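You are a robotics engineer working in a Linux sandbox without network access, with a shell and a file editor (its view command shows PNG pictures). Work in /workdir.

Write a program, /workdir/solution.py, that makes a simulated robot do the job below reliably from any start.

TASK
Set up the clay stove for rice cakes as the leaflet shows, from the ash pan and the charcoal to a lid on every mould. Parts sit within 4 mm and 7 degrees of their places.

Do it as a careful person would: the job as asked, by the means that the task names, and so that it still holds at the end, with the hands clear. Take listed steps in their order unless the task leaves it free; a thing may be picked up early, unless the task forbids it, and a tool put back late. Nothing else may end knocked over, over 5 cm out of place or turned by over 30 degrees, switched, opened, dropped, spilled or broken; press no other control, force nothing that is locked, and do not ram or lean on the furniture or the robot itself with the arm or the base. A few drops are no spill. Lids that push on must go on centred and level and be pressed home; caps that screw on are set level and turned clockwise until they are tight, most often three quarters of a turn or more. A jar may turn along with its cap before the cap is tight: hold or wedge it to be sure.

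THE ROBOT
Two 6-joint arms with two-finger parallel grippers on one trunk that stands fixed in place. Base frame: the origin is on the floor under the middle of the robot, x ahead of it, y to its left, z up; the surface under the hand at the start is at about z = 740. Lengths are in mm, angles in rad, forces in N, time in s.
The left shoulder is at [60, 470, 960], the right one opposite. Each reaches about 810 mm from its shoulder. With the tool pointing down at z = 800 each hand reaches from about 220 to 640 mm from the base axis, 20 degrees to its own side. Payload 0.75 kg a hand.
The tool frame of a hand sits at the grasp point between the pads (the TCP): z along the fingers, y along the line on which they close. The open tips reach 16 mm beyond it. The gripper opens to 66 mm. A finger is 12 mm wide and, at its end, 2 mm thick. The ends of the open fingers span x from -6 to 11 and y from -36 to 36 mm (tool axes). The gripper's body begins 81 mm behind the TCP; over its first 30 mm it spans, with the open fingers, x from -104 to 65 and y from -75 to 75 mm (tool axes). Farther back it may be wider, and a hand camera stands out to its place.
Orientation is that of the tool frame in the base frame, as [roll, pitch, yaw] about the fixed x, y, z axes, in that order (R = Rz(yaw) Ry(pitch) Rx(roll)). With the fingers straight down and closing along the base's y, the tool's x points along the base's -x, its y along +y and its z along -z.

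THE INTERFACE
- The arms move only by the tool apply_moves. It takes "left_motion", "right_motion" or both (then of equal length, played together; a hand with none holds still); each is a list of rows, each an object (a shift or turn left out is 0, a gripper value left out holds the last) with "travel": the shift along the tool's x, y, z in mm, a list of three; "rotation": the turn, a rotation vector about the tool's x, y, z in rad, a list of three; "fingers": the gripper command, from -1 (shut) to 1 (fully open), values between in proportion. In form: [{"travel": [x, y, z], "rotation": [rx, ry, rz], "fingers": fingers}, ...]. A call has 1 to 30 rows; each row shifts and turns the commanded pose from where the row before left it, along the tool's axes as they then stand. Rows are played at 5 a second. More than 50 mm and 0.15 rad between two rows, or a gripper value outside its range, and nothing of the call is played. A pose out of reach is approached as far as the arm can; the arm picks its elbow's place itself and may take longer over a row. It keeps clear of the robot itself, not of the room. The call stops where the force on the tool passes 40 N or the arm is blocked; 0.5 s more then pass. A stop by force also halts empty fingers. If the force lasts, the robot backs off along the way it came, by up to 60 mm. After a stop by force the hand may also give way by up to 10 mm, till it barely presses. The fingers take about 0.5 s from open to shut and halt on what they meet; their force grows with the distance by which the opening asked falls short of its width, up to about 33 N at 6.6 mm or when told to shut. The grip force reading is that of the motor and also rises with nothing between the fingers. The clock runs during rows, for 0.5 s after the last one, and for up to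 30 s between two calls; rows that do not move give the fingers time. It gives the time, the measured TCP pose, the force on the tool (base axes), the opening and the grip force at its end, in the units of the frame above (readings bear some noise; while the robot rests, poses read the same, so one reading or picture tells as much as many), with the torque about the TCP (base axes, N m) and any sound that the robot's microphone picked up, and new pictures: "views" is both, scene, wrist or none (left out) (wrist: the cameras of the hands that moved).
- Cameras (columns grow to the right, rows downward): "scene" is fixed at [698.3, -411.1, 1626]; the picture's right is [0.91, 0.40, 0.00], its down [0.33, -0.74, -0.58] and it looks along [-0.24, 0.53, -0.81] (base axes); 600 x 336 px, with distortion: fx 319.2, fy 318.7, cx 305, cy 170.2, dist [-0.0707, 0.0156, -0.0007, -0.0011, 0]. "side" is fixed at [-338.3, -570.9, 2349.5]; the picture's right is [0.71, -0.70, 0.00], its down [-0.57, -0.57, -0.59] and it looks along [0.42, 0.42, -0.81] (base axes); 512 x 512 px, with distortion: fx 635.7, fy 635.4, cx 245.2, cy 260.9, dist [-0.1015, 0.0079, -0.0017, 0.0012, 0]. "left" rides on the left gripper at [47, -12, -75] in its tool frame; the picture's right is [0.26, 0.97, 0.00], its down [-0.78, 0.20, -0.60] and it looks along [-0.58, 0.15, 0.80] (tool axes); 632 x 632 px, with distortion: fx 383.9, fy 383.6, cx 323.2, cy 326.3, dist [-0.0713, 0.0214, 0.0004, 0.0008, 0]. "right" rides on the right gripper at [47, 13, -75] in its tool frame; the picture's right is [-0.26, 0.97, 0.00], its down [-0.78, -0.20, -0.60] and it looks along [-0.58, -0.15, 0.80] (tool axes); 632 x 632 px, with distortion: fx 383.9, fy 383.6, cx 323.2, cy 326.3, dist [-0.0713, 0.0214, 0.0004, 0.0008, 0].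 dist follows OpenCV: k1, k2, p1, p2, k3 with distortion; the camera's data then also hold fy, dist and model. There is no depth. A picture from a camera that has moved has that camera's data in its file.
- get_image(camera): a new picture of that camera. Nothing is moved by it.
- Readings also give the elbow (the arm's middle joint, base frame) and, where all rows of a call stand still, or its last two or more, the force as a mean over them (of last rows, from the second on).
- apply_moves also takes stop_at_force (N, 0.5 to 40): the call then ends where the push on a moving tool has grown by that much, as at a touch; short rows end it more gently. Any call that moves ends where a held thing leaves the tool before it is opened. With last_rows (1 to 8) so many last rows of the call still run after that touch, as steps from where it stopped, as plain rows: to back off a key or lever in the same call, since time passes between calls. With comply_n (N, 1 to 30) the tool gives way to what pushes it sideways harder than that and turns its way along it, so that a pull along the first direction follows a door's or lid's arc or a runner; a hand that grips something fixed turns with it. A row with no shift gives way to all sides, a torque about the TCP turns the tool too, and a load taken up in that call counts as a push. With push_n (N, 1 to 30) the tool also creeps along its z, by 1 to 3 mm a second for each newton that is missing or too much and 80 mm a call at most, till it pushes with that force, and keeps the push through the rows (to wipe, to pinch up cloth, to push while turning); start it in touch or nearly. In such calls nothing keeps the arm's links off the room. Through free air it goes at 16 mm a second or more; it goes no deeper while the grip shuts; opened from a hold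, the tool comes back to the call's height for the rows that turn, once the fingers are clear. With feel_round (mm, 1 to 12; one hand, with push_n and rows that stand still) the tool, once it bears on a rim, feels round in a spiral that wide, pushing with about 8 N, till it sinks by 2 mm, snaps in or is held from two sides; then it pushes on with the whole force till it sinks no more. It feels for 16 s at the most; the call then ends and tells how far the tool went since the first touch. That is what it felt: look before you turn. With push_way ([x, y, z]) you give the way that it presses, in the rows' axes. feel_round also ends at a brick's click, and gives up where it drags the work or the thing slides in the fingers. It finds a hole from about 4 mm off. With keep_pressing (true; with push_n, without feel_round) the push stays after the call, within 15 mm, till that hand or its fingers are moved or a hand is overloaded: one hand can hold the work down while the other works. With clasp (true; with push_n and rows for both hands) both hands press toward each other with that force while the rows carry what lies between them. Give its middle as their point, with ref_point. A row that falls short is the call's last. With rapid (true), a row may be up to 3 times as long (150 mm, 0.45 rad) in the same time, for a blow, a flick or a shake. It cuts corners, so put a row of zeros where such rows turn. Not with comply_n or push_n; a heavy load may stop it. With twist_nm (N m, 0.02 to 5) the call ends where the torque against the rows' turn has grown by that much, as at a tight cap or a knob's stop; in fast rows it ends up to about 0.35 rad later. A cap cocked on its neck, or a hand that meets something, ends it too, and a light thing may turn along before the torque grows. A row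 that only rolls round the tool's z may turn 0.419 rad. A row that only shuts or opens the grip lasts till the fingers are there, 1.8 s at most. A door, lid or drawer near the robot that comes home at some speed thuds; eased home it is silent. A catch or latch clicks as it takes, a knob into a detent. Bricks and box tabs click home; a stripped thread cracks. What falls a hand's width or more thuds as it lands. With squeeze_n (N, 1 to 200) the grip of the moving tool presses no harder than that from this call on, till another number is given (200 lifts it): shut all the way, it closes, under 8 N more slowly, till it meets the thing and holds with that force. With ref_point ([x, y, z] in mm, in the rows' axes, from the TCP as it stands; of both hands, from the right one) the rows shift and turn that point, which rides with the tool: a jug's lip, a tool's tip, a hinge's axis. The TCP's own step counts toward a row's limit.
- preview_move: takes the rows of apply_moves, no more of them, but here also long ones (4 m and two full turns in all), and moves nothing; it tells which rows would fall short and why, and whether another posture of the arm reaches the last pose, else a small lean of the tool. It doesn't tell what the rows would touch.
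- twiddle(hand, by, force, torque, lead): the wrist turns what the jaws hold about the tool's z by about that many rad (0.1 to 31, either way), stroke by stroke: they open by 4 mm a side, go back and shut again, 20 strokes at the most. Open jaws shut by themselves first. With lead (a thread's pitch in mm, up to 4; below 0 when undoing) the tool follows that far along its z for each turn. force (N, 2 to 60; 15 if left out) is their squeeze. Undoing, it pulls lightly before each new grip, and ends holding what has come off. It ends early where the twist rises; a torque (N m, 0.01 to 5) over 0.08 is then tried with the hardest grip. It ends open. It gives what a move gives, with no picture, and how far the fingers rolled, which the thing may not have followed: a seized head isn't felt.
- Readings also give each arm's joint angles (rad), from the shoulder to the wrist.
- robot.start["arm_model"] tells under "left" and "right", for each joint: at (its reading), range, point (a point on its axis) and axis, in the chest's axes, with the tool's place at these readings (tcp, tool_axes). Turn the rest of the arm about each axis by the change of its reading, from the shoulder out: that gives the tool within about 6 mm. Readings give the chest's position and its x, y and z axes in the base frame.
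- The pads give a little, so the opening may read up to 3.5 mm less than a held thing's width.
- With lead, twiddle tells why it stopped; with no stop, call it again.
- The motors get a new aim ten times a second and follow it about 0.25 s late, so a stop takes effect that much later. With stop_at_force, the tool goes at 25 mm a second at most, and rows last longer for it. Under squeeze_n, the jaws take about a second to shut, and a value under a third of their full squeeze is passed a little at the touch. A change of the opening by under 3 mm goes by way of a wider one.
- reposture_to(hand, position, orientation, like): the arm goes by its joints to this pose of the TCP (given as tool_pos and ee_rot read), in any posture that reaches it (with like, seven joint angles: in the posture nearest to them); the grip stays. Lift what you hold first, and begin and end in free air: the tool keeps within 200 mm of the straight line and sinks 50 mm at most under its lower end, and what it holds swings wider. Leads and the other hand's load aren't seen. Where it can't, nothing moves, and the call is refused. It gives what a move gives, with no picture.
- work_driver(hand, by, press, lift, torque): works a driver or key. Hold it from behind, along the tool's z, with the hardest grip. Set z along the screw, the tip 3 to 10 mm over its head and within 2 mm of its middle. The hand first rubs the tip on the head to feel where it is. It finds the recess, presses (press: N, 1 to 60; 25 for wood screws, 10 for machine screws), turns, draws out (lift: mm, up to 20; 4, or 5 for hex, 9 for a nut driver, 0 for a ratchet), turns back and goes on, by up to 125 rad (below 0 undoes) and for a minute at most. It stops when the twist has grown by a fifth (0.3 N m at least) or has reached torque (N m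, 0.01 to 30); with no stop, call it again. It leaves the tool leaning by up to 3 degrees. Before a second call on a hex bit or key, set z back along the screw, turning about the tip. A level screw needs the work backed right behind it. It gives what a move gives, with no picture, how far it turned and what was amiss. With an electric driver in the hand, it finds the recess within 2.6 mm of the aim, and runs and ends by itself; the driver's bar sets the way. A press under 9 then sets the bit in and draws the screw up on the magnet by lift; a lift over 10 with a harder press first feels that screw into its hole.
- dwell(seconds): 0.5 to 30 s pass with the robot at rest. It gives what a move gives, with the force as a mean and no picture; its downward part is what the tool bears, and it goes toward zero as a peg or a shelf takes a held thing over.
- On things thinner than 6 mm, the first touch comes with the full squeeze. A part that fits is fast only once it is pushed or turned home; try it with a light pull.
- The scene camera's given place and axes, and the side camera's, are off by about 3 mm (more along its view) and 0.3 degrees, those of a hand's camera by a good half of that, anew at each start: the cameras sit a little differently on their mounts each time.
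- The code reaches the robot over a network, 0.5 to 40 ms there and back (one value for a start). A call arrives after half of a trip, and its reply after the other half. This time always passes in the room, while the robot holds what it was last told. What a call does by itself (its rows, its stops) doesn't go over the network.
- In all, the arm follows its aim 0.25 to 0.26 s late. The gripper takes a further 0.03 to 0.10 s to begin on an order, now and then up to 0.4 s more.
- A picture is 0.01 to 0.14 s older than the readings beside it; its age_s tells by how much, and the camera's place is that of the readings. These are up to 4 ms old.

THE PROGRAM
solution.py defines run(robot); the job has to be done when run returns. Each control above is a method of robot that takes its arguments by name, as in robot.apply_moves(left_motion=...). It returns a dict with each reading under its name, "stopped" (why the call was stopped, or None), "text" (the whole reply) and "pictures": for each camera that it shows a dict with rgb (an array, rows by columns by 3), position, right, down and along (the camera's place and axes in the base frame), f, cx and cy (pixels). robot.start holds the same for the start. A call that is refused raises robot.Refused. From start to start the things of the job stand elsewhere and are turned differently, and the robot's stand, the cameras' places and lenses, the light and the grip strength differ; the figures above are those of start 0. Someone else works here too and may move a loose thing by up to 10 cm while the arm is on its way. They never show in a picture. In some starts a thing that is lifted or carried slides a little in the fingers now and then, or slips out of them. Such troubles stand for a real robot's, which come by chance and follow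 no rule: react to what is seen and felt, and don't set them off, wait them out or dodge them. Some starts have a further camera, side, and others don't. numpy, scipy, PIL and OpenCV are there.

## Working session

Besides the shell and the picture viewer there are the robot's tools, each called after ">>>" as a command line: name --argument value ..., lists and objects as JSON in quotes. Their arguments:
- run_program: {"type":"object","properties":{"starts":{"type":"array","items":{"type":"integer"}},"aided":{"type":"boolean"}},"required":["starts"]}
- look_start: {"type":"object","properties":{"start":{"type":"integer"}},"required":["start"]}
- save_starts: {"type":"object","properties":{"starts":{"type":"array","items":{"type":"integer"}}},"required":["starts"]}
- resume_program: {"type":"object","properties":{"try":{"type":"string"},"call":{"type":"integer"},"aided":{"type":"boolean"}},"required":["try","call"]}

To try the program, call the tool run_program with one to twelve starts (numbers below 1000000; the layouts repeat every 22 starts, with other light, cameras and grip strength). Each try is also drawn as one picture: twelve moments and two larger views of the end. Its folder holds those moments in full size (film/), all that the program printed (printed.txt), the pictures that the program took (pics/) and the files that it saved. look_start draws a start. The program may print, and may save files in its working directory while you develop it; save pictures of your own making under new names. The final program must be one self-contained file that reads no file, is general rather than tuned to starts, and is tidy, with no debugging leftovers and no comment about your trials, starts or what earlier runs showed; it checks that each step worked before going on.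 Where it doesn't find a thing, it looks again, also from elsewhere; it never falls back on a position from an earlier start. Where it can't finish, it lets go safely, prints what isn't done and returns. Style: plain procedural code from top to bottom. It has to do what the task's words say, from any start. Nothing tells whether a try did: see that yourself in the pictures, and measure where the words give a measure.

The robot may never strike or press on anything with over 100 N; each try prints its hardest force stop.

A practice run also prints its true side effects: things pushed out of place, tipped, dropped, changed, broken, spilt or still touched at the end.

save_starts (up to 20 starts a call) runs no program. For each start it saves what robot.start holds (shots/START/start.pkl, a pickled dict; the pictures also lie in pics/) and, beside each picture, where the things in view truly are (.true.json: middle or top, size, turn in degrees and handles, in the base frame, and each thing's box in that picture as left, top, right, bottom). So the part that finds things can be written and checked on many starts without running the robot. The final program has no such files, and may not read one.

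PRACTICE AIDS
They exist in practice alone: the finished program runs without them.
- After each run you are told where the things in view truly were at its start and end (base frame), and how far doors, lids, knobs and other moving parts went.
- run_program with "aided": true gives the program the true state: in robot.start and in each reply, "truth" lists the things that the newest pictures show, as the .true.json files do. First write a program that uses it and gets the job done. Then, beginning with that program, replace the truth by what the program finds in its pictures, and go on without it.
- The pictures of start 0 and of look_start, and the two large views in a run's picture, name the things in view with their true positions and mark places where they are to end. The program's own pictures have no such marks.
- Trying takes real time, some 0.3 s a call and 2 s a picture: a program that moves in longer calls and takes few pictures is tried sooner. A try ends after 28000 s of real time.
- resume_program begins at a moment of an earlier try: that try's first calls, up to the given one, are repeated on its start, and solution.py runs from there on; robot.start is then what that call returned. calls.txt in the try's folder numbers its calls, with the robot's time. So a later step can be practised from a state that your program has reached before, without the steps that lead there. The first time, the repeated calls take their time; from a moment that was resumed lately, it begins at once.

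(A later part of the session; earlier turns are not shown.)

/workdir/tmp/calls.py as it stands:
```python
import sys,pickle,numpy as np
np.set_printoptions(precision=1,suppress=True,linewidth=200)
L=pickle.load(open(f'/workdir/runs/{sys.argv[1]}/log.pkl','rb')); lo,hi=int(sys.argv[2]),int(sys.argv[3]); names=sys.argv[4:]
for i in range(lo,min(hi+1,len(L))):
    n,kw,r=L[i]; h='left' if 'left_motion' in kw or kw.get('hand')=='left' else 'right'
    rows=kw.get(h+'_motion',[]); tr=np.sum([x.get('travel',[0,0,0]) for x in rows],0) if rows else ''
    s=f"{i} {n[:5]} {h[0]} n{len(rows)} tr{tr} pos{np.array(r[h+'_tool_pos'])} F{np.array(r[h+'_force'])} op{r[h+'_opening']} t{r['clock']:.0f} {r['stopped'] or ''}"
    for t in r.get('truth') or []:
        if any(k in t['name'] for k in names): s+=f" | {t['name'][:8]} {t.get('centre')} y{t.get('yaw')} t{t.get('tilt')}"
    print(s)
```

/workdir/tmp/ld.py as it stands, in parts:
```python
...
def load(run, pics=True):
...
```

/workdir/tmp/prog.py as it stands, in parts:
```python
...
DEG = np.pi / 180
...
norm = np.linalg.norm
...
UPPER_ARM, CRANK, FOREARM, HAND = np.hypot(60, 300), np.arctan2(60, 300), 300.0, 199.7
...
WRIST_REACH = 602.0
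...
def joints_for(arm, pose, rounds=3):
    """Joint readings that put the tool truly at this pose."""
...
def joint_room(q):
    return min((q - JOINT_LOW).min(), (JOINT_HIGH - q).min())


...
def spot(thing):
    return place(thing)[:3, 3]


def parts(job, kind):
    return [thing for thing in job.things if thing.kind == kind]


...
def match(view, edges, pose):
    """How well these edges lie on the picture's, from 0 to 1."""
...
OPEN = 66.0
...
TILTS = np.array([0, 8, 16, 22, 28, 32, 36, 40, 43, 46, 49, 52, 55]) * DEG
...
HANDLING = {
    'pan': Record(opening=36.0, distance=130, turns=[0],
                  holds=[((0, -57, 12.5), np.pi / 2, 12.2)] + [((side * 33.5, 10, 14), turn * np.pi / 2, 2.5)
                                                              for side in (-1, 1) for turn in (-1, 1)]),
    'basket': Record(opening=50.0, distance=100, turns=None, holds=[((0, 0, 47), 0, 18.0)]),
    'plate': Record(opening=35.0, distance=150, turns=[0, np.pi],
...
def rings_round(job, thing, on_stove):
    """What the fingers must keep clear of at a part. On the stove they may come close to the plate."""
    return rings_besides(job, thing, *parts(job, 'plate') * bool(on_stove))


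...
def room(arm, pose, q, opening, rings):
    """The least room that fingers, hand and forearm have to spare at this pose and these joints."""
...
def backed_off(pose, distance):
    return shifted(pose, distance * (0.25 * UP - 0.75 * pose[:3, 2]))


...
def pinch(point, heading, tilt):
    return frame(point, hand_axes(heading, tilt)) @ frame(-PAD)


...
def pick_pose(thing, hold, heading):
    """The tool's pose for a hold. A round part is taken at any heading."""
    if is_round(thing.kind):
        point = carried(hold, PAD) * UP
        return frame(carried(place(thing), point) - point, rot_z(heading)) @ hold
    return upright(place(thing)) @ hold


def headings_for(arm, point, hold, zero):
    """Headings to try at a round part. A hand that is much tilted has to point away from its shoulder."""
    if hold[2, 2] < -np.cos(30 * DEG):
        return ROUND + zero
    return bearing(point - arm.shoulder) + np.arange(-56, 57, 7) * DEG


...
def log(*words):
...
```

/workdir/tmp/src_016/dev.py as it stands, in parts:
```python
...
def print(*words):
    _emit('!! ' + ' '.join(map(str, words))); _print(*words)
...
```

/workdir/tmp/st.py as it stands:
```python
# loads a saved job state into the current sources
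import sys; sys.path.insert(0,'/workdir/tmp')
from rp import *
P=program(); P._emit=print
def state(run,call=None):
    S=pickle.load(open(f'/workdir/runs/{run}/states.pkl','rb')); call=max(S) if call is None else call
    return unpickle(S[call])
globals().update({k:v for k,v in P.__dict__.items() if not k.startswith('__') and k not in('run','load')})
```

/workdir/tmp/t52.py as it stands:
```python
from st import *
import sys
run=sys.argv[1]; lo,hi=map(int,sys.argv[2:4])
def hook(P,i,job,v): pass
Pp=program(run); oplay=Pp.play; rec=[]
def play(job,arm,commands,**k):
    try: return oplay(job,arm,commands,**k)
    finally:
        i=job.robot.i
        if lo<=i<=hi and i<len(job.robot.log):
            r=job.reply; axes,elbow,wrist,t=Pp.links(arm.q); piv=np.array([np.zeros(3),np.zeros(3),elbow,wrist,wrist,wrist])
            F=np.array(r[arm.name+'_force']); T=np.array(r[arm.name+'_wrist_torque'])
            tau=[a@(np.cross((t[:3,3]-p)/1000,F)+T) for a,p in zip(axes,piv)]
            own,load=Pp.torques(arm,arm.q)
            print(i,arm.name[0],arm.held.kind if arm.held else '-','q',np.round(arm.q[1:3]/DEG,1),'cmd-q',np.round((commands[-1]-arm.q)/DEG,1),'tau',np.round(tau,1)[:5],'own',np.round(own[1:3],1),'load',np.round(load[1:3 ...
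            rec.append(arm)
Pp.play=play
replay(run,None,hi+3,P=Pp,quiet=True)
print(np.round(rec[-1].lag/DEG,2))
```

```bash
cd /workdir/tmp && (python t52.py 017_start42 554 570; python t52.py 017_start42 741 756) 2>&1 | cut -c1-200
```

```text
the fingers missed the stove's rim
the left arm was stopped: out of reach
554 l - q [48.4 58.3] cmd-q [-1.2 -1.   3.2 -0.  -1.   1.2] tau [0.5 1.6 4.1 0.1 2.8] own [8.7 3.5] load [0. 0.] |F| 16 
555 l - q [55.5 52.4] cmd-q [-1.2 -1.6  4.5 -0.4 -2.6  1.1] tau [0.2 1.1 3.6 0.1 2.9] own [9.  3.5] load [0. 0.] |F| 15 
556 l - q [55.5 52.7] cmd-q [-1.3 -3.5  5.1 -0.3 -2.1  1.2] tau [ 0.4 -0.6 -3.3  0.1 -2.6] own [9.  3.5] load [0. 0.] |F| 16 
557 l - q [55.5 53.2] cmd-q [-1.3 -4.   5.4  0.  -2.6  0.8] tau [ 0.6 -0.2 -3.3  0.1 -2.7] own [9.  3.5] load [0. 0.] |F| 18 
558 l - q [55.2 53.7] cmd-q [-1.3 -4.1  5.5  0.  -2.5  1. ] tau [ 0.2 -0.5 -4.   0.1 -3.2] own [9.  3.5] load [0. 0.] |F| 21 
559 l - q [54.8 54.6] cmd-q [-1.3 -3.9  5.1  0.  -2.3  1.4] tau [ 0.4 -0.7 -4.1  0.1 -3.1] own [9.  3.5] load [0. 0.] |F| 20 
560 l - q [58.4 50.3] cmd-q [-1.3 -1.6  4.7 -0.3 -2.4  1.3] tau [0.4 1.3 3.8 0.1 3. ] own [9.1 3.5] load [0. 0.] |F| 16 
the fingers landed on the mould
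562 l - q [51.2 54.6] cmd-q [-1.2 -4.   4.9 -0.1 -1.7  0.9] tau [-0.2  0.2 -3.3 -0.1 -3.1] own [8.9 3.5] load [0. 0.] |F| 18 
564 l - q [58.3 36. ] cmd-q [-1.3 -3.6  8.3  0.4 -3.8  0.1] tau [-0.   2.3  4.4 -0.2  3.9] own [9.2 3.5] load [0. 0.] |F| 21 
565 l - q [63.6 34.5] cmd-q [-1.4 -3.3  8.7  0.7 -4.2 -0.1] tau [ 0.1 -1.2 -0.3  0.   0.4] own [9.3 3.5] load [0. 0.] |F| 3 
566 l - q [63.6 34.7] cmd-q [-1.5 -5.3  9.1  0.1 -4.3 -0.1] tau [ 0.1 -1.2 -2.9  0.2 -2.6] own [9.3 3.5] load [0. 0.] |F| 16 
567 l - q [63.6 35.6] cmd-q [-1.5 -6.   8.8  0.2 -4.2  0. ] tau [-0.4 -1.9 -4.8  0.1 -4.5] own [9.3 3.5] load [0. 0.] |F| 25 
568 l - q [63.  36.1] cmd-q [-1.5 -6.   8.7  0.4 -4.2  0.2] tau [ 0.2 -1.3 -4.2  0.2 -4.1] own [9.3 3.5] load [0. 0.] |F| 24 
569 l - q [62.7 36.6] cmd-q [-1.5 -5.8  8.7  0.8 -4.2  0.1] tau [-0.3 -1.6 -4.6 -0.  -4.4] own [9.3 3.5] load [0. 0.] |F| 25 
570 l - q [68.  27.6] cmd-q [-1.5 -5.2 12.1  0.5 -6.3 -0.4] tau [0.6 0.4 1.2 0.  1.4] own [9.5 3.6] load [0. 0.] |F| 7 
the fingers landed on the mould
[[-1.27  0.16  0.    0.    0.  ]
 [-1.38  0.65 -0.29  0.1  -0.24]
 [ 4.22  2.22  0.15 -0.25  1.08]
 [ 0.26  0.21  0.28 -0.03 -0.72]
 [-2.99  1.17  0.23 -0.05  0.16]
 [ 0.46 -0.11  0.   -0.    0.11]]
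the fingers missed the stove's rim
the left arm was stopped: out of reach
the fingers landed on the mould
the fingers landed on the mould
the fingers landed on the mould
the mould is not where it was seen
741 l - q [50.4 50.3] cmd-q [-1.1 -1.3  4.2  0.8 -2.1  1. ] tau [ 0.3 -0.6  0.6  0.2  1. ] own [8.7 3.4] load [0. 0.] |F| 4 
742 l - q [54.3 51.4] cmd-q [-1.1 -1.   3.9  0.8 -1.7  0.8] tau [ 0.  -2.3 -1.8  0.  -0.5] own [8.9 3.4] load [0. 0.] |F| 5 
743 l - q [54.2 52.3] cmd-q [-1.1 -2.9  3.6  0.7 -1.7  0.8] tau [ 0.5 -0.7 -3.9  0.  -3.3] own [8.8 3.3] load [0. 0.] |F| 18 
744 l - q [54.2 52.7] cmd-q [-1.1 -3.1  3.7  0.6 -1.7  0.8] tau [ 0.2 -1.1 -4.3  0.  -3.4] own [8.8 3.3] load [0. 0.] |F| 19 
745 l - q [54.1 53.4] cmd-q [-1.1 -3.2  3.5  0.7 -1.3  0.8] tau [-0.1 -0.9 -4.4  0.  -3.5] own [8.8 3.3] load [0. 0.] |F| 20 
746 l - q [53.9 53.9] cmd-q [-1.1 -3.1  3.4  0.7 -0.9  0.9] tau [ 0.3 -0.7 -4.3  0.  -3.9] own [8.8 3.3] load [0. 0.] |F| 19 
747 l - q [56.4 50.8] cmd-q [-1.1 -0.9  3.1  0.8 -1.9  0.9] tau [-0.2  1.7  4.1  0.   3.3] own [8.9 3.3] load [0. 0.] |F| 16 
the fingers landed on the lid
749 l - q [51.6 51.6] cmd-q [-1.  -3.3  3.3  0.8 -0.9  1. ] tau [ 0.2 -0.4 -3.7 -0.  -3.5] own [8.8 3.4] load [0. 0.] |F| 18 
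751 l - q [51.4 46.8] cmd-q [-0.9 -0.9  3.2  0.7 -1.9  1.1] tau [-0.8  2.   4.3 -0.1  3.6] own [8.8 3.4] load [0. 0.] |F| 17 
752 l - q [55.5 50.4] cmd-q [-1.3 -0.8  3.6  1.  -1.7  0.7] tau [ 0.1 -2.6 -1.9  0.  -0.5] own [8.9 3.3] load [0. 0.] |F| 5 
753 l - q [55.9 50.4] cmd-q [-1.2 -1.1  3.8  1.2 -1.7  0.8] tau [ 0.2 -0.3  1.   0.   1.1] own [8.9 3.3] load [0. 0.] |F| 6 
754 l - q [55.8 51.1] cmd-q [-1.1 -3.3  3.3  0.4 -1.1  1.1] tau [ 0.   0.7 -2.1  0.1 -2.5] own [8.8 3.3] load [0. 0.] |F| 13 
755 l - q [57.7 48.9] cmd-q [-1.1 -0.6  2.5  0.8 -1.4  0.8] tau [-0.2  1.8  4.2  0.2  3.5] own [8.9 3.3] load [0. 0.] |F| 17 
the fingers landed on the lid
[[-1.43 -0.09  0.    0.    0.  ]
 [ 1.23  0.03 -0.35  0.11 -0.2 ]
 [ 1.89  2.01  0.   -0.29  1.05]
 [ 1.22  0.58  0.42 -0.03 -0.41]
 [-0.77  0.82 -0.14 -0.05  0.06]
 [ 0.48  0.38  0.01 -0.    0.11]]
```

```bash
cd /workdir/tmp && python t52.py 017_start42 0 560 2>&1 | grep " l " | awk 'NR%7==0' | cut -c1-100; python - <<'EOF'
import pickle
L=pickle.load(open('/workdir/runs/017_start42/log.pkl','rb'))
for i in range(292,299): print(i,L[i][0],{k:(v if 'motion' not in k else len(v)) for k,v in L[i][1].items()},L[i][2]['text'][:400].replace('\n',' / '))
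EOF
```

```text
15 l - q [18.4 99.3] cmd-q [-0.1 -0.1  0.   0.1 -0.2 -0.3] tau [ 0.  -1.2 -1.1 -0.1 -0.1] own [6. 3.
24 l - q [ 16.8 101.8] cmd-q [ 0.  -0.2  0.4 -0.1 -0.6 -0. ] tau [-0.2 -1.5 -1.3 -0.1 -0. ] own [5.8
33 l - q [48.8 48.5] cmd-q [ 0.2 -0.5  0.1 -0.1 -0.4 -0.1] tau [-0.3 -2.  -1.5 -0.1 -0.3] own [8.6 3
43 l - q [32.  80.5] cmd-q [ 0.  -0.2 -0.4  0.  -0.  -0.3] tau [-0.3 -1.6 -0.9 -0.1  0.2] own [7.3 3
52 l - q [ 15.9 107.1] cmd-q [-0.1 -0.1 -0.2 -0.2  0.  -0.1] tau [ 0.5 -1.4 -1.2  0.1  0. ] own [5.6
61 l - q [47.5 49.1] cmd-q [ 0.2 -3.2  1.  -0.1 -0.7 -0.4] tau [-0.3 -1.1 -4.2 -0.  -3.6] own [8.5 3
70 l - q [23.7 91.3] cmd-q [-0.1 -0.1 -0.1  0.  -0.1 -0.3] tau [ 0.3 -1.7 -1.3  0.1 -0. ] own [6.5 3
79 l - q [21.3 94.9] cmd-q [ 0.  -0.4  0.5 -0.3 -0.6 -0.3] tau [ 0.2 -1.4 -1.3  0.1 -0.1] own [6.3 3
88 l - q [21.1 76.5] cmd-q [ 0.1 -0.3  0.1  0.1 -0.2 -0.2] tau [-0.  -1.5 -1.6 -0.  -0.3] own [6.6 3
97 l - q [21.3 76.1] cmd-q [ 0.2 -0.3  0.3  0.1 -0.4 -0.2] tau [-0.1 -1.7 -1.4 -0.1 -0. ] own [6.6 3
106 l - q [21.2 76.5] cmd-q [ 0.1 -0.5  0.2  0.1 -0.4 -0.3] tau [-0.7 -1.2 -0.3 -0.3  0.5] own [6.6 
115 l - q [21.4 75.4] cmd-q [-1.1 -0.9  1.4  2.1 -1.6  0.4] tau [-0.3 -1.5 -1.3 -0.2 -0.1] own [6.6 
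124 l - q [22.8 85.3] cmd-q [-0.9 -2.8  0.   2.1 -0.5  0.1] tau [-0.5  2.7  1.7 -0.3 -0.2] own [6.6 
132 l - q [26.7 89.6] cmd-q [ 1.6 -2.8  0.4  4.2 -0.2  2.3] tau [-5.6  2.2 -3.8 -2.5 -3.5] own [6.8 
140 l - q [ 28.8 103.2] cmd-q [-1.2 -0.2  2.9  2.4 -2.  -0.7] tau [ 0.7 -1.7 -1.6  0.3 -0.3] own [6.
149 l - q [ 26.6 108.8] cmd-q [-0.7 -2.1  2.   2.3 -1.4 -0.3] tau [-0.4  2.5  1.6 -0.1 -0.1] own [6.
167 l - q [  7.2 144.8] cmd-q [ 1.2  0.2 -0.5  3.6 -0.7 -0.1] tau [-0.1  0.6  2.7 -0.1  1.1] own [3.
175 l pan q [44.3 77.1] cmd-q [-1.4 -0.4  3.5  2.  -2.2  0.3] tau [ 1.  -3.6 -2.7  0.2 -0.4] own [7.
183 l - q [25.8 87.4] cmd-q [-1.  -0.6 -0.1  1.8 -0.4  0.5] tau [0.1 0.8 2.4 0.1 1.4] own [6.8 3.1] 
192 l - q [25.5 88. ] cmd-q [-1.3 -0.5  0.6  2.3 -0.8 -0. ] tau [ 0.  -1.4 -1.4  0.  -0.2] own [6.7 
201 l - q [22.1 75.1] cmd-q [-2.3 -2.1  2.7  4.  -2.8  0.9] tau [-0.2 -1.7 -1.7 -0.2 -0.3] own [6.7 
209 l - q [26.5 89.9] cmd-q [ 0.4 -1.   2.2  5.9 -2.3  2.8] tau [-4.8 -4.  -4.3 -2.3 -1.3] own [6.7 
217 l - q [25.6 87.8] cmd-q [-1.6 -1.3  1.4  4.2 -2.6  0.8] tau [-0.1  0.7  3.3 -0.1  2.2] own [6.7 
226 l - q [25.1 88.6] cmd-q [-1.9 -1.4  2.3  4.  -3.   1. ] tau [ 0.2 -1.1 -1.2 -0.  -0.2] own [6.7 
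235 l - q [17.4 64.2] cmd-q [-5.2 -3.9  5.   5.4 -2.3  2. ] tau [0.6 2.  1.9 0.2 0.4] own [6.3 3.4] 
243 l - q [26.6 90. ] cmd-q [-0.1 -0.4  1.6  7.9 -0.7  3.3] tau [-5.2 -6.2 -7.3 -2.3 -2.4] own [6.7 
251 l - q [25.6 87.8] cmd-q [-2.4 -1.1  1.1  6.2 -1.5  1.3] tau [-0.3  0.4  2.9 -0.   1.8] own [6.7 
260 l - q [25.6 87.3] cmd-q [-2.7 -1.1  2.2  6.2 -1.8  1.4] tau [ 0.4 -1.9 -1.8  0.2 -0.3] own [6.7 
269 l - q [21.8 86. ] cmd-q [-2.9 -2.7  0.4  5.8 -1.1  1.5] tau [ 0.2  2.1  1.1 -0.  -0.3] own [6.5 
277 l - q [26.6 89.7] cmd-q [-0.3 -0.6  1.1  7.7 -0.9  3.6] tau [-5.2 -2.9 -2.7 -2.4 -0.7] own [6.7 
285 l - q [25.6 88.2] cmd-q [-2.5 -0.6  0.5  6.4 -0.9  0.8] tau [-0.2  0.7  2.7 -0.1  1.5] own [6.7 
294 l - q [68.7 13.6] cmd-q [-11.  -23.   38.2   5.3 -13.7   2. ] tau [ 0.7 -0.5  0.1  0.2  0.7] own
305 l - q [26.4 89.7] cmd-q [ 1.5 -2.8  0.2  1.5 -0.2  2.3] tau [-4.4  1.7 -2.7 -2.2 -2.7] own [6.7 
313 l - q [25.7 87.8] cmd-q [ 0.1 -2.7 -0.1 -0.1 -0.3 -0.2] tau [-0.6  2.   1.2 -0.2 -0.2] own [6.7 
322 l - q [20.7 77. ] cmd-q [-0.3 -0.7  0.7  0.1 -0.9 -0.8] tau [-0.  -1.2 -0.8  0.   0.1] own [6.5 
331 l - q [22.5 86.1] cmd-q [ 0.1 -2.4 -0.7  0.1  0.1 -0.4] tau [ 0.2  2.   0.9  0.1 -0.5] own [6.6 
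340 l - q [23.5 84.8] cmd-q [ 0.  -2.4 -0.7 -0.   0.2 -0.5] tau [ 0.1  2.3  1.3  0.1 -0.3] own [6.7 
349 l - q [23.5 84.7] cmd-q [ 0.3 -2.7 -0.3  0.1 -0.2  0. ] tau [-0.   2.2  1.3 -0.1 -0.2] own [6.7 
358 l - q [23. 85.] cmd-q [ 0.  -2.2 -0.7  0.3 -0.1 -0.8] tau [-0.2  2.   1.4 -0.1 -0.1] own [6.6 3.
366 l - q [26.7 89.6] cmd-q [ 2.2 -0.3 -0.1  2.   0.1  1.9] tau [-5.9 -5.  -4.7 -2.8 -1. ] own [6.8 
375 l - q [26.7 89.5] cmd-q [ 2.2 -0.4  0.2  2.1 -0.3  1.7] tau [-5.9 -2.8 -2.4 -2.7 -0.3] own [6.8 
383 l - q [26.5 89.6] cmd-q [-1.1  0.2 -0.6  2.1  0.9  0.2] tau [ 0.2 -1.1 -1.1  0.1 -0.1] own [6.7 
392 l - q [25.7 87.9] cmd-q [-0.8 -2.  -0.3  2.4  0.6  0. ] tau [-0.  -0.3 -3.2 -0.1 -2.1] own [6.7 
401 l - q [51.9 53.2] cmd-q [-1.4 -1.1  3.7  1.1 -1.2 -0.3] tau [ 1.5  1.5  3.8 -0.   2.9] own [8.4 
408 l - q [51.3 69. ] cmd-q [-0.9 -0.6  3.6  1.1 -1.4 -0.2] tau [-0.5 -2.1 -1.6  0.1 -0.2] own [8.1 
416 l pan q [54.1 61.3] cmd-q [-0.8 -3.7  4.3  1.5 -1.4  0. ] tau [-0.8  0.5 -2.9 -0.1 -3.1] own [8.
423 l pan q [55.3 59.9] cmd-q [-0.9 -3.6  4.2  1.2 -1.6  0. ] tau [-1.5 -0.  -3.9 -0.1 -3.5] own [8.
430 l pan q [41.1 89.9] cmd-q [-0.4 -2.   2.7  1.5 -0.2 -0.4] tau [-2.1 -0.8 -4.9  0.3 -3.1] own [7.
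438 l - q [40.7 88.4] cmd-q [-0.8 -0.4  2.1  1.7 -0.6 -0.1] tau [ 0.7  0.3  2.3 -0.1  1.5] own [7.3 
447 l - q [  5.6 139.9] cmd-q [-0.7 -1.9 -3.   3.2  1.7 -1.3] tau [-0.1  1.8  1.5 -0.2  0.3] own [3.
455 l basket q [  2.4 137.4] cmd-q [-0.6 -1.7 -3.1  2.8  1.6 -1. ] tau [-0.2  2.5  1.9 -0.3 -0.2] ow
462 l basket q [31.2 87.2] cmd-q [-0.5 -0.3  0.7  1.9  0.   0.5] tau [ 0.  -0.6 -0.9  0.1 -0.3] own 
470 l - q [19.6 94.5] cmd-q [-1.3 -1.6 -2.2  2.3  1.3 -0.7] tau [-0.   0.1 -3.1  0.  -2. ] own [6.2 
477 l - q [35.7 99.4] cmd-q [-0.5 -0.1 -2.4  3.1  1.8 -0.8] tau [-0.5 -0.1  0.8 -0.1  0.4] own [6.8 
485 l plate q [22.7 93.4] cmd-q [-0.6 -0.5 -0.1  1.8  0.2  0.4] tau [-0.3  2.6  4.  -0.1  1.9] own [
492 l plate q [23.6 94.2] cmd-q [-0.6 -2.7 -0.2  2.1  0.2  0.8] tau [-0.2  3.9  0.2 -0.2 -1.2] own [
501 l - q [ 12.7 131.2] cmd-q [ 0.6 -1.4  1.4  1.9  0.4  0.9] tau [-0.1  0.3 -2.3 -0.1 -1.2] own [4.
509 l mould q [ 10.  130.7] cmd-q [ 0.  -1.7  0.7  1.7  0.8  1. ] tau [ 0.2  1.9  1.1 -0.  -0.2] own
516 l mould q [29.9 81.1] cmd-q [-1.1  0.   0.6  1.8  0.3  0.6] tau [ 0.1 -1.1 -0.9 -0.   0. ] own [
523 l mould q [29.8 80.9] cmd-q [-0.7  0.1 -0.1  2.1  0.3  0.4] tau [-0.3  1.2  3.8 -0.1  2.3] own [
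531 l - q [ 25.6 110. ] cmd-q [-0.3 -1.8  2.1  1.1 -0.1  0.6] tau [-0.2 -0.2 -3.  -0.1 -1.7] own [6.
539 l mould q [18.3 98. ] cmd-q [-0.7  0.  -0.   2.   0.5  0.6] tau [-0.   0.9  3.2 -0.1  1.6] own [
546 l mould q [18.7 99. ] cmd-q [-0.7 -1.7 -0.3  2.1  0.7 -0. ] tau [-0.3  1.9  0.9 -0.1 -0.5] own [
554 l - q [48.4 58.3] cmd-q [-1.2 -1.   3.2 -0.  -1.   1.2] tau [0.5 1.6 4.1 0.1 2.8] own [8.7 3.5] 
292 apply_moves {'left_motion': 10, 'views': 'wrist'} clock: 499.5 / left_tool_pos: [457.3, 262.5, 1066.4] / left_ee_rot: [-3.14, -0.002, 2.656] / left_force: [-0.3, 0.7, -5.5] / left_mean force: [0.96, 0.13, -5.04] / left_wrist_torque: [-0.06, -0.28, 0.03] / left_opening: 65.8 / left_grip_force: 0.1 / left_joint angles: [0.48, 0.321, 0.0, 1.115, 0.002, 1.709, -0.005] / left_elbow: [194.5, 397.3, 1227.7] / right_tool_pos: [313.2, -485.8, 1036.8] / right_ee_rot: [3.091, 0.
293 apply_moves {'left_motion': 19, 'views': 'wrist'} clock: 503.9 / left_tool_pos: [348.5, -6.8, 863.6] / left_ee_rot: [-3.096, 0.449, -2.072] / left_force: [-5.3, 14.9, -0.1] / left_mean force: [-5.54, 14.46, -0.16] / left_wrist_torque: [-0.28, -0.03, -0.12] / left_opening: 65.8 / left_grip_force: 0.2 / left_joint angles: [1.159, 1.157, 0.0, 0.358, -0.394, 1.855, 2.15] / left_elbow: [182.1, 194.5, 1024.4] / right_tool_pos: [313.2, -485.8, 1036.8] / right_ee_rot: [3.091,
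294 apply_moves {'left_motion': 8, 'views': 'wrist'} clock: 504.8 / left_tool_pos: [350.5, -9.6, 873.2] / left_ee_rot: [-3.072, 0.442, -2.049] / left_force: [-1.1, 4.6, 1.3] / left_wrist_torque: [-0.24, -0.02, -0.1] / left_opening: 65.8 / left_grip_force: 0.1 / left_joint angles: [1.161, 1.199, 0.0, 0.237, -0.408, 1.911, 2.138] / left_elbow: [178.8, 193.2, 1015.3] / left hand out of reach, approached as far as the arm can: row 1 (row 1: joint 2 at its end (1 is at th
295 apply_moves {'left_motion': 1} clock: 505.5 / left_tool_pos: [350.5, -9.7, 873.7] / left_ee_rot: [-3.072, 0.442, -2.049] / left_force: [-0.8, 4.2, 1.5] / left_mean force: [-0.91, 4.32, 1.47] / left_wrist_torque: [-0.25, -0.03, -0.07] / left_opening: 65.8 / left_grip_force: 0.0 / left_joint angles: [1.161, 1.201, 0.0, 0.232, -0.408, 1.913, 2.138] / left_elbow: [178.8, 193.2, 1015.3] / right_tool_pos: [313.2, -485.8, 1036.8] / right_ee_rot: [3.091, 0.
296 apply_moves {'left_motion': 5, 'views': 'none'} clock: 507.1 / left_tool_pos: [314.1, -16.3, 936.4] / left_ee_rot: [-2.974, 0.484, -2.103] / left_force: [7.1, -20.3, 1.3] / left_wrist_torque: [-0.25, 0.01, -0.16] / left_opening: 65.8 / left_grip_force: 0.0 / left_joint angles: [1.255, 0.941, 0.0, 0.557, -0.485, 1.815, 2.173] / left_elbow: [147.8, 205.0, 1087.9] / right_tool_pos: [313.2, -485.8, 1036.8] / right_ee_rot: [3.091, 0.026, 3.116] / right_force: [0.5, 0.4, 
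297 apply_moves {'right_motion': 1} clock: 507.8 / left_tool_pos: [313.9, -16.2, 936.6] / left_ee_rot: [-2.974, 0.484, -2.103] / left_force: [6.9, -20.6, 0.4] / left_mean force: [7.15, -20.49, 0.23] / left_wrist_torque: [-0.24, -0.01, -0.13] / left_opening: 65.8 / left_grip_force: 0.0 / left_joint angles: [1.255, 0.939, 0.0, 0.557, -0.485, 1.815, 2.173] / left_elbow: [147.8, 205.0, 1087.9] / right_tool_pos: [313.2, -485.8, 1036.8] / right_ee_rot: [3.091,
298 reposture_to {'hand': 'left', 'position': [300.5440666879083, -29.077829622668617, 966.4886393384229], 'orientation': [-2.865802779777943, 0.5229832657951645, -2.137595267805045], 'like': [1.3165706450952186, 0.8885476270313772, 0.0, 0.5808587247526751, -0.5820979530802868, 1.7843544134825984, 2.1522904458590797]} clock: 509.7 / left_tool_pos: [300.3, -27.1, 943.3] / left_ee_rot: [-2.913, 0.546, -2.152] / left_force: [1.7, -8.6, -0.2] / left_wrist_torque: [0.16, 0.12, 0.12] / left_opening: 65.8 / left_grip_force: 0.1 / left_joint angles: [1.312, 0.932, 0.0, 0.578, -0.571, 1.792, 2.154] / left_elbow: [131.4, 206.6, 1090.4] / right_tool_pos: [313.2, -485.8, 1036.8] / right_ee_rot: [3.091, 0.026, 3.116] / right_force: [-0.6, 0.1, 0
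```

```bash
cd /workdir/tmp && python t52.py 017_start42 97 126 2>&1 | grep " l " | cut -c1-150; python - <<'EOF'
import pickle,re
L=pickle.load(open('/workdir/runs/017_start42/log.pkl','rb'))
for i in range(97,127):
    t=[l for l in L[i][2]['text'].split('\n') if not re.match(r'(clock|left_|right_|chest)',l)]
    kw=L[i][1]; rows=kw.get('left_motion',[])
    print(i,len(rows),[r.get('fingers') for r in rows if 'fingers' in r],t)
EOF
```

```text
97 l - q [21.3 76.1] cmd-q [ 0.2 -0.3  0.3  0.1 -0.4 -0.2] tau [-0.1 -1.7 -1.4 -0.1 -0. ] own [6.6 3.3] load [0. 0.] |F| 5 
98 l - q [26.3 86.7] cmd-q [ 0.1 -0.6  0.6  0.1 -0.7  0. ] tau [-0.2 -1.5 -1.1 -0.   0. ] own [6.8 3.1] load [0. 0.] |F| 4 
99 l - q [27.2 88.3] cmd-q [ 0.1 -0.4  0.5  0.1 -0.7 -0.1] tau [-0.4 -1.5 -1.3 -0.1 -0.1] own [6.8 3.1] load [0. 0.] |F| 4 
101 l - q [26.8 89.2] cmd-q [ 2.5 -2.3  0.1  2.   0.2  2.3] tau [-6.1  0.4 -4.6 -2.9 -3.3] own [6.8 3. ] load [0. 0.] |F| 23 
102 l - q [26.8 89.2] cmd-q [ 2.4 -2.3  0.1  2.   0.2  2.3] tau [-6.7  0.5 -4.3 -3.1 -3.2] own [6.8 3. ] load [0. 0.] |F| 24 
104 l - q [23.1 85. ] cmd-q [ 0.1 -2.2 -0.7  0.1  0.1 -0.5] tau [-0.3  2.2  1.3 -0.1 -0.3] own [6.6 3.2] load [0. 0.] |F| 6 
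105 l - q [17.9 66.9] cmd-q [-0.4 -2.1 -0.5 -0.  -0.1 -0.1] tau [-0.2  1.9  1.5 -0.   0.1] own [6.3 3.4] load [0. 0.] |F| 5 
106 l - q [21.2 76.5] cmd-q [ 0.1 -0.5  0.2  0.1 -0.4 -0.3] tau [-0.7 -1.2 -0.3 -0.3  0.5] own [6.6 3.3] load [0. 0.] |F| 4 
107 l - q [26.1 86.9] cmd-q [ 0.1 -0.6  0.5  0.1 -0.7 -0.4] tau [-0.1 -1.5 -1.4 -0.  -0.2] own [6.8 3.1] load [0. 0.] |F| 4 
108 l - q [27.2 88.4] cmd-q [ 0.1 -0.5  0.4  0.1 -0.6 -0.4] tau [-0.3 -1.6 -1.2 -0.1 -0. ] own [6.8 3. ] load [0. 0.] |F| 4 
110 l - q [26.8 89.3] cmd-q [ 2.5 -2.3  0.2  1.9  0.2  2.3] tau [-6.6  0.4 -4.7 -3.  -3.4] own [6.8 3. ] load [0. 0.] |F| 24 
111 l - q [26.8 89.3] cmd-q [ 2.5 -2.3  0.2  1.9  0.3  2.2] tau [-6.6  0.1 -4.7 -2.9 -3.4] own [6.8 3. ] load [0. 0.] |F| 24 
113 l - q [23.5 84.8] cmd-q [-0.7 -2.6 -0.3  1.9 -0.3  0.2] tau [ 0.   2.8  1.6 -0.  -0.3] own [6.7 3.2] load [0. 0.] |F| 7 
114 l - q [18.5 65. ] cmd-q [-1.8 -3.1  1.9  1.9 -1.2  0.8] tau [0.3 1.5 1.4 0.1 0.1] own [6.4 3.4] load [0. 0.] |F| 5 
115 l - q [21.4 75.4] cmd-q [-1.1 -0.9  1.4  2.1 -1.6  0.4] tau [-0.3 -1.5 -1.3 -0.2 -0.1] own [6.6 3.4] load [0. 0.] |F| 4 
116 l - q [25.7 87.5] cmd-q [-1.1 -0.6  0.9  2.4 -1.   0.4] tau [-0.  -1.4 -1.2 -0.1 -0.1] own [6.7 3.1] load [0. 0.] |F| 4 
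117 l - q [26.  87.3] cmd-q [-1.  -0.7  0.1  2.4 -0.6  0.3] tau [0.6 0.4 3.1 0.2 1.9] own [6.8 3.1] load [0. 0.] |F| 11 
118 l - q [26.  87.1] cmd-q [-1.  -0.7  0.4  2.3 -0.8  0.3] tau [ 0.1  1.   3.4 -0.   1.9] own [6.8 3.1] load [0. 0.] |F| 11 
119 l - q [26.9 88.8] cmd-q [-1.  -0.4  0.6  2.3 -1.   0.3] tau [-0.2 -1.4 -1.3 -0.2 -0.2] own [6.8 3.1] load [0. 0.] |F| 4 
121 l - q [26.6 89.4] cmd-q [ 1.6 -3.   1.   3.8 -0.7  2.6] tau [-6.   1.  -4.6 -2.8 -3.7] own [6.8 3. ] load [0. 0.] |F| 24 
122 l - q [26.5 89.5] cmd-q [ 1.6 -2.9  0.9  4.  -0.6  2.5] tau [-6.2  1.1 -4.5 -2.9 -3.5] own [6.8 3. ] load [0. 0.] |F| 25 
124 l - q [22.8 85.3] cmd-q [-0.9 -2.8  0.   2.1 -0.5  0.1] tau [-0.5  2.7  1.7 -0.3 -0.2] own [6.6 3.2] load [0. 0.] |F| 7 
125 l - q [18.2 65.7] cmd-q [-1.9 -3.1  1.7  1.8 -1.   0.7] tau [ 0.3  2.1  1.4  0.1 -0.2] own [6.3 3.4] load [0. 0.] |F| 5 
126 l - q [21.  76.8] cmd-q [-1.1 -0.6  0.6  1.9 -1.   0.4] tau [-0.8 -1.4 -1.  -0.3  0.1] own [6.6 3.3] load [0. 0.] |F| 4 
97 9 [1.0] ["left joints allow a turn about the tool's z of: [2.967, -2.967]"]
98 4 [0.09090909090909083] ["left joints allow a turn about the tool's z of: [2.967, -2.967]"]
99 3 [] ["left joints allow a turn about the tool's z of: [2.967, -2.967]"]
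100 1 [-1.0] ["left joints allow a turn about the tool's z of: [2.967, -2.967]"]
101 4 [] ["left joints allow a turn about the tool's z of: [2.967, -2.967]"]
102 1 [] ["left joints allow a turn about the tool's z of: [2.967, -2.967]"]
103 1 [0.21212121212121215] ["left joints allow a turn about the tool's z of: [2.967, -2.967]"]
104 4 [] ["left joints allow a turn about the tool's z of: [2.967, -2.967]"]
105 10 [1.0] ["left joints allow a turn about the tool's z of: [2.967, -2.967]"]
106 9 [1.0] ["left joints allow a turn about the tool's z of: [2.967, -2.967]"]
107 4 [0.09090909090909083] ["left joints allow a turn about the tool's z of: [2.967, -2.967]"]
108 3 [] ["left joints allow a turn about the tool's z of: [2.967, -2.967]"]
109 1 [-1.0] ["left joints allow a turn about the tool's z of: [2.967, -2.967]"]
110 4 [] ["left joints allow a turn about the tool's z of: [2.967, -2.967]"]
111 1 [] ["left joints allow a turn about the tool's z of: [2.967, -2.967]"]
112 1 [0.21212121212121215] ["left hand out of reach, approached as far as the arm can: row 1 (row 1: the arm can't take that pose from this posture; short by 0.0 mm and 0.052 rad)", "left joints allow a turn about the tool's z of: [2.967, -2.967]"]
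113 4 [] ["left joints allow a turn about the tool's z of: [2.967, -2.967]"]
114 10 [1.0] ["left joints allow a turn about the tool's z of: [2.967, -2.967]"]
115 9 [1.0] ["left joints allow a turn about the tool's z of: [2.967, -2.967]"]
116 4 [0.09090909090909083] ["left joints allow a turn about the tool's z of: [2.967, -2.967]"]
117 1 [] ["left joints allow a turn about the tool's z of: [2.967, -2.967]"]
118 1 [] ["left joints allow a turn about the tool's z of: [2.967, -2.967]"]
119 3 [] ["left joints allow a turn about the tool's z of: [2.967, -2.967]"]
120 1 [-1.0] ["left joints allow a turn about the tool's z of: [2.967, -2.967]"]
121 4 [] ["left joints allow a turn about the tool's z of: [2.967, -2.967]"]
122 1 [] ["left joints allow a turn about the tool's z of: [2.967, -2.967]"]
123 1 [0.21212121212121215] ["left joints allow a turn about the tool's z of: [2.967, -2.967]"]
124 4 [] ["left joints allow a turn about the tool's z of: [2.967, -2.967]"]
125 10 [1.0] ["left joints allow a turn about the tool's z of: [2.967, -2.967]"]
126 9 [1.0] ["left joints allow a turn about the tool's z of: [2.967, -2.967]"]
```

```bash
cd /workdir && grep -h "drag 0.0" runs/01[4-7]_start*/dev.txt | grep -v "goal \[-2. 39.\]" | head -30; python - <<'EOF'
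import pickle,re,glob,collections
C=collections.Counter(); ex={}
for f in sorted(glob.glob('/workdir/runs/01[3-7]_*/log.pkl')):
    L=pickle.load(open(f,'rb'))
    for i,(n,kw,r) in enumerate(L):
        for l in r['text'].split('\n'):
            if not re.match(r'(clock|left_|right_|chest)',l):
                k=re.sub(r'-?[\d.]+','#',l)[:150]
                rows=kw.get('left_motion') or kw.get('right_motion') or []
                k=('GRIP ' if len(rows)==1 and 'travel' not in rows[0] else '')+k
                C[k]+=1; ex[k]=(f.split('/')[3],i)
for k,v in C.most_common(): print(v,k,ex[k])
EOF
```

```text
40 drag 0.0 turned 1.6 shift [-37.  10.] planned [-47.   7.] from home [-21.  30.] goal [-26.  26.]
38 drag 0.0 turned 0.8 shift [-15.  14.] planned [-22.  23.] from home [ 4. 32.] goal [-1. 38.]
48 drag 0.0 turned 1.2 shift [-8. 11.] planned [-14.  26.] from home [ 7. 27.] goal [ 3. 38.]
155 drag 0.0 turned -0.1 shift [-27.  24.] planned [-33.  35.] from home [ 6. 31.] goal [ 3. 38.]
62 drag 0.0 turned -0.3 shift [-31.  51.] planned [-32.  62.] from home [-1. 29.] goal [-0. 37.]
47 drag 0.0 turned 3.1 shift [ 20. -23.] planned [ 24. -38.] from home [-2. 11.] goal [-0.  0.]
45 drag 0.0 turned -3.4 shift [7. 7.] planned [22. 26.] from home [-12.   4.] goal [ 0. 20.]
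54 drag 0.0 turned -1.5 shift [3. 2.] planned [15. 19.] from home [-9.  6.] goal [ 0. 20.]
63 drag 0.0 turned -1.0 shift [2. 1.] planned [11. 17.] from home [-7.  8.] goal [ 0. 20.]
5674 left joints allow a turn about the tool's z of: [#, #] ('017_start43', 477)
1186 right joints allow a turn about the tool's z of: [#, #] ('017_start43', 478)
859 GRIP left joints allow a turn about the tool's z of: [#, #] ('017_start43', 472)
347 stops so far: #, the hardest at # N ('017_start32', 447)
239 GRIP right joints allow a turn about the tool's z of: [#, #] ('017_start43', 433)
50 GRIP stops so far: #, the hardest at # N ('017_start32', 441)
4 GRIP left hand out of reach, approached as far as the arm can: row # (row #: the arm can't take that pose from this posture; short by # mm and # rad) ('017_start42', 376)
3 stopped in row # (left hand): the force on the tool passed its limit at # N (the readings are from after the stop); the commanded pose is now the meas ('017_start32', 55)
3 left hand out of reach, approached as far as the arm can: row # (row #: joint # at its end (# is at the shoulder); short by # mm and # rad) ('017_start42', 294)
3 stopped in row # (left hand): the held thing left the tool; the commanded pose is now the measured one ('017_start33', 71)
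2 GRIP stopped in row # (left hand): the held thing left the tool; the commanded pose is now the measured one ('017_start29', 408)
1 right hand out of reach, approached as far as the arm can: row # (row #: the arm is stretched; short by # mm and # rad) ('014_start0', 446)
1 stopped in row # (left hand): the arm was blocked; the commanded pose is now the measured one ('015_start5', 84)
1 stopped in row # (left hand): the force on the tool changed by as much as was asked; the commanded pose now lies on the row's line, as far along as th ('016_start42', 80)
```

```bash
cd /workdir/tmp && cat > t60.py <<'EOF'
from st import *
job=state('017_start42')
for t in job.things: print(t.kind,np.round(spot(t)),t.seated,t.misses)
m=[t for t in parts(job,'mould') if not t.seated][0]
for arm in job.arms:
  for tilt in TILTS[3:]:
    hold=pinch(*HANDLING['mould'].holds[1][:2],tilt); best=[]
    for h in headings_for(arm,spot(m),hold,0):
        out=[]
        for pose in (pick_pose(m,hold,h),backed_off(pick_pose(m,hold,h),50)):
            wr=norm(pose[:3,3]-pose[:3,2]*HAND-arm.shoulder); q=joints_for(arm,pose,1)
            out.append((wr-WRIST_REACH,joint_room(q),room(arm,pose,q,OPEN,rings_round(job,m,None))))
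        o=np.array(out); best.append((round(o[:,0].max()),round(o[:,1].min(),2),round(o[:,2].min()),round(np.degrees(h))))
    best.sort(key=lambda b:-min(b[1]*100,b[2],25-b[0])); print(arm.name,round(tilt/DEG),best[:3])
EOF
python t60.py
```

```text
stove [471. 244. 740.] False 0
lid [671.  73. 740.] False 0
lid [254.  17. 740.] False 0
lid [ 384. -150.  740.] False 0
lid [ 256. -233.  740.] False 0
lid [ 474. -290.  740.] False 0
lid [361. -21. 740.] False 0
pan [419. 188. 748.] True 0
basket [470. 244. 784.] True 0
plate [470. 244. 852.] True 0
mould [470. 245. 850.] True 0
mould [404. 260. 851.] True 0
mould [425. 195. 851.] True 0
mould [596.  54. 740.] False 0
mould [490. 179. 851.] True 0
mould [536. 230. 851.] True 0
mould [516. 294. 850.] True 0
lid [ 541. -160.  740.] False 0
left 22 [(-2, np.float64(-0.12), 1, 315), (-2, np.float64(-0.13), 1, 330), (16, np.float64(-0.19), 0, 0)]
left 28 [(-14, np.float64(0.03), -6, 300), (-22, np.float64(0.08), -6, 315), (-22, np.float64(0.08), -6, 330)]
left 32 [(-12, np.float64(-0.01), -6, -3), (-31, np.float64(0.12), -7, -24), (-12, np.float64(-0.01), -10, -73)]
left 36 [(-10, np.float64(-0.04), -1, 4), (-47, np.float64(0.18), -9, -38), (-20, np.float64(0.04), -9, -3)]
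left 40 [(-17, np.float64(0.0), -5, 4), (-47, np.float64(0.17), -11, -59), (-29, np.float64(0.08), -11, -3)]
left 43 [(-21, np.float64(0.02), -5, 4), (-34, np.float64(0.09), -7, -3), (-54, np.float64(0.18), -8, -17)]
left 46 [(-26, np.float64(0.04), -4, 4), (-10, np.float64(-0.07), 8, 11), (-39, np.float64(0.1), -8, -3)]
left 49 [(-29, np.float64(0.04), -5, 4), (-13, np.float64(-0.06), 7, 11), (-79, np.float64(0.01), -11, -31)]
left 52 [(-33, np.float64(0.05), -3, 4), (-16, np.float64(-0.05), 7, 11), (-16, np.float64(-0.05), -12, -87)]
left 55 [(-35, np.float64(0.04), -3, 4), (-18, np.float64(-0.05), 6, 11), (-18, np.float64(-0.05), -10, -87)]
right 22 [(69, np.float64(-0.19), 28, 45), (72, np.float64(-0.19), 22, 30), (72, np.float64(-0.19), 25, 60)]
right 28 [(49, np.float64(-0.19), 32, 45), (52, np.float64(-0.19), 23, 30), (53, np.float64(-0.19), 25, 60)]
right 32 [(40, np.float64(-0.19), 23, 30), (37, np.float64(-0.19), 28, 37), (36, np.float64(-0.19), 33, 44)]
right 36 [(41, np.float64(-0.19), 14, 16), (34, np.float64(-0.19), 19, 23), (29, np.float64(-0.19), 24, 30)]
right 40 [(42, np.float64(-0.19), 4, 9), (32, np.float64(-0.19), 19, 72), (42, np.float64(-0.19), 17, 79)]
right 43 [(37, np.float64(-0.21), 4, 9), (26, np.float64(-0.21), 13, 16), (17, np.float64(-0.21), 19, 23)]
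right 46 [(-2, np.float64(-0.1), 32, 44), (-1, np.float64(-0.11), 32, 37), (-1, np.float64(-0.12), 29, 51)]
right 49 [(-9, np.float64(-0.05), 27, 44), (-8, np.float64(-0.06), 27, 37), (-8, np.float64(-0.06), 27, 51)]
right 52 [(-15, np.float64(-0.02), 21, 44), (-14, np.float64(-0.03), 21, 37), (-14, np.float64(-0.03), 21, 51)]
right 55 [(-19, np.float64(-0.01), 16, 51), (-19, np.float64(-0.03), 16, 37), (-14, np.float64(-0.04), 16, 30)]
```

```bash
cd /workdir/tmp && python calls.py 017_start33 38 52 stove "ash pan" | cut -c1-230; python rp.py 017_start33 32 41 44 47 | tail -3
```

```text
38 apply l n30 tr[ -63.7   -1.1 -100.6] pos[287.1 389.9 925.4] F[ 0.6 -1.   4.6] op13.3 t101  | clay sto [477.0, 198.0, 800.0] y-131.0 t0 | ash pan [335.0, 353.0, 917.0] y-128.0 t2
39 apply l n5 tr[48.4 -5.  90.5] pos[285.7 391.9 821.9] F[2.3 0.6 1.4] op13.3 t102  | clay sto [477.0, 198.0, 800.0] y-131.0 t0 | ash pan [335.0, 353.0, 814.0] y-128.0 t1
40 apply l n4 tr[-2.8 -4.8 33.1] pos[289.6 381.5 789.8] F[-7.4  2.3  2.5] op13.3 t104  | clay sto [477.0, 198.0, 800.0] y-131.0 t0 | ash pan [341.0, 342.0, 782.0] y-128.0 t2
41 apply l n4 tr[15.3 -4.2 16.3] pos[289.5 380.4 771.1] F[ 2.3 -0.5  2.9] op13.3 t105  | clay sto [477.0, 198.0, 800.0] y-131.0 t0 | ash pan [342.0, 342.0, 764.0] y-128.0 t1
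42 apply l n1 tr[-6.6  2.1 -8. ] pos[289.4 381.1 774.6] F[ 6.2  0.4 -8.2] op13.3 t106  | clay sto [477.0, 198.0, 800.0] y-131.0 t0 | ash pan [342.0, 343.0, 767.0] y-127.0 t2
43 apply l n2 tr[-10.5   2.7   1.7] pos[290.4 378.  776.2] F[-1.7  3.8 -4.7] op13.3 t107  | clay sto [477.0, 198.0, 800.0] y-131.0 t0 | ash pan [343.0, 340.0, 769.0] y-127.0 t2
44 apply l n2 tr[ 1.4 -4.3  5.1] pos[293.1 374.4 776.4] F[-5.5  2.1  3.5] op13.3 t108  | clay sto [477.0, 198.0, 800.0] y-131.0 t0 | ash pan [346.0, 337.0, 769.0] y-127.0 t1
45 apply l n1 tr[ 7.4 -0.3 -8.5] pos[287.2 378.4 776.5] F[ 7.9 -1.7 -7. ] op13.3 t109  | clay sto [477.0, 198.0, 800.0] y-131.0 t0 | ash pan [341.0, 342.0, 769.0] y-126.0 t1
46 apply l n2 tr[-0.5  0.2  6.7] pos[287.8 378.1 775.1] F[-7.4  2.7  3.7] op13.3 t110  | clay sto [477.0, 198.0, 800.0] y-131.0 t0 | ash pan [342.0, 342.0, 767.0] y-125.0 t2
47 apply l n2 tr[-6.6 -1.4  0.6] pos[292.1 373.6 776.5] F[-3.8  1.7  3.3] op13.3 t111  | clay sto [477.0, 198.0, 800.0] y-131.0 t0 | ash pan [346.0, 338.0, 770.0] y-125.0 t1
48 apply l n5 tr[-7.7 -9.4  8.3] pos[294.1 361.1 772.3] F[-10.3   6.    4.4] op13.3 t112  | clay sto [477.0, 198.0, 800.0] y-131.0 t0 | ash pan [348.0, 326.0, 765.0] y-125.0 t1
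49 apply l n5 tr[-15.7  33.    8.6] pos[322.6 376.1 768.1] F[-17.4   9.8   6.3] op13.4 t114  | clay sto [485.0, 191.0, 800.0] y-135.0 t0 | ash pan [369.0, 333.0, 763.0] y-134.0 t1
50 apply l n10 tr[-79.4   3.4  46.4] pos[387.4 312.8 763.5] F[-18.9  18.5  12.4] op17.2 t116  | clay sto [530.0, 151.0, 800.0] y-155.0 t0 | ash pan [438.0, 281.0, 761.0] y-122.0 t5
51 apply l n1 tr[0 0 0] pos[389.4 307.5 764.6] F[-14.8  10.3   8.4] op24.4 t117  | clay sto [530.0, 150.0, 800.0] y-155.0 t0 | ash pan [439.0, 278.0, 760.0] y-118.0 t5
52 apply l n4 tr[  6.6   2.7 -51.7] pos[374.9 323.1 803.9] F[ 7.  -3.7 -5.6] op24.1 t119  | clay sto [530.0, 150.0, 800.0] y-155.0 t0 | ash pan [439.0, 278.0, 760.0] y-119.0 t5
41 tilt 26.4 [298. 383. 772.] [('pan', 0.83)]
44 tilt 26.4 [304. 377. 777.] [('stove', 0.84), ('pan', 0.83)]
47 tilt 26.8 [305. 376. 777.] [('stove', 0.84), ('lid', 0.82), ('pan', 0.75)]
```

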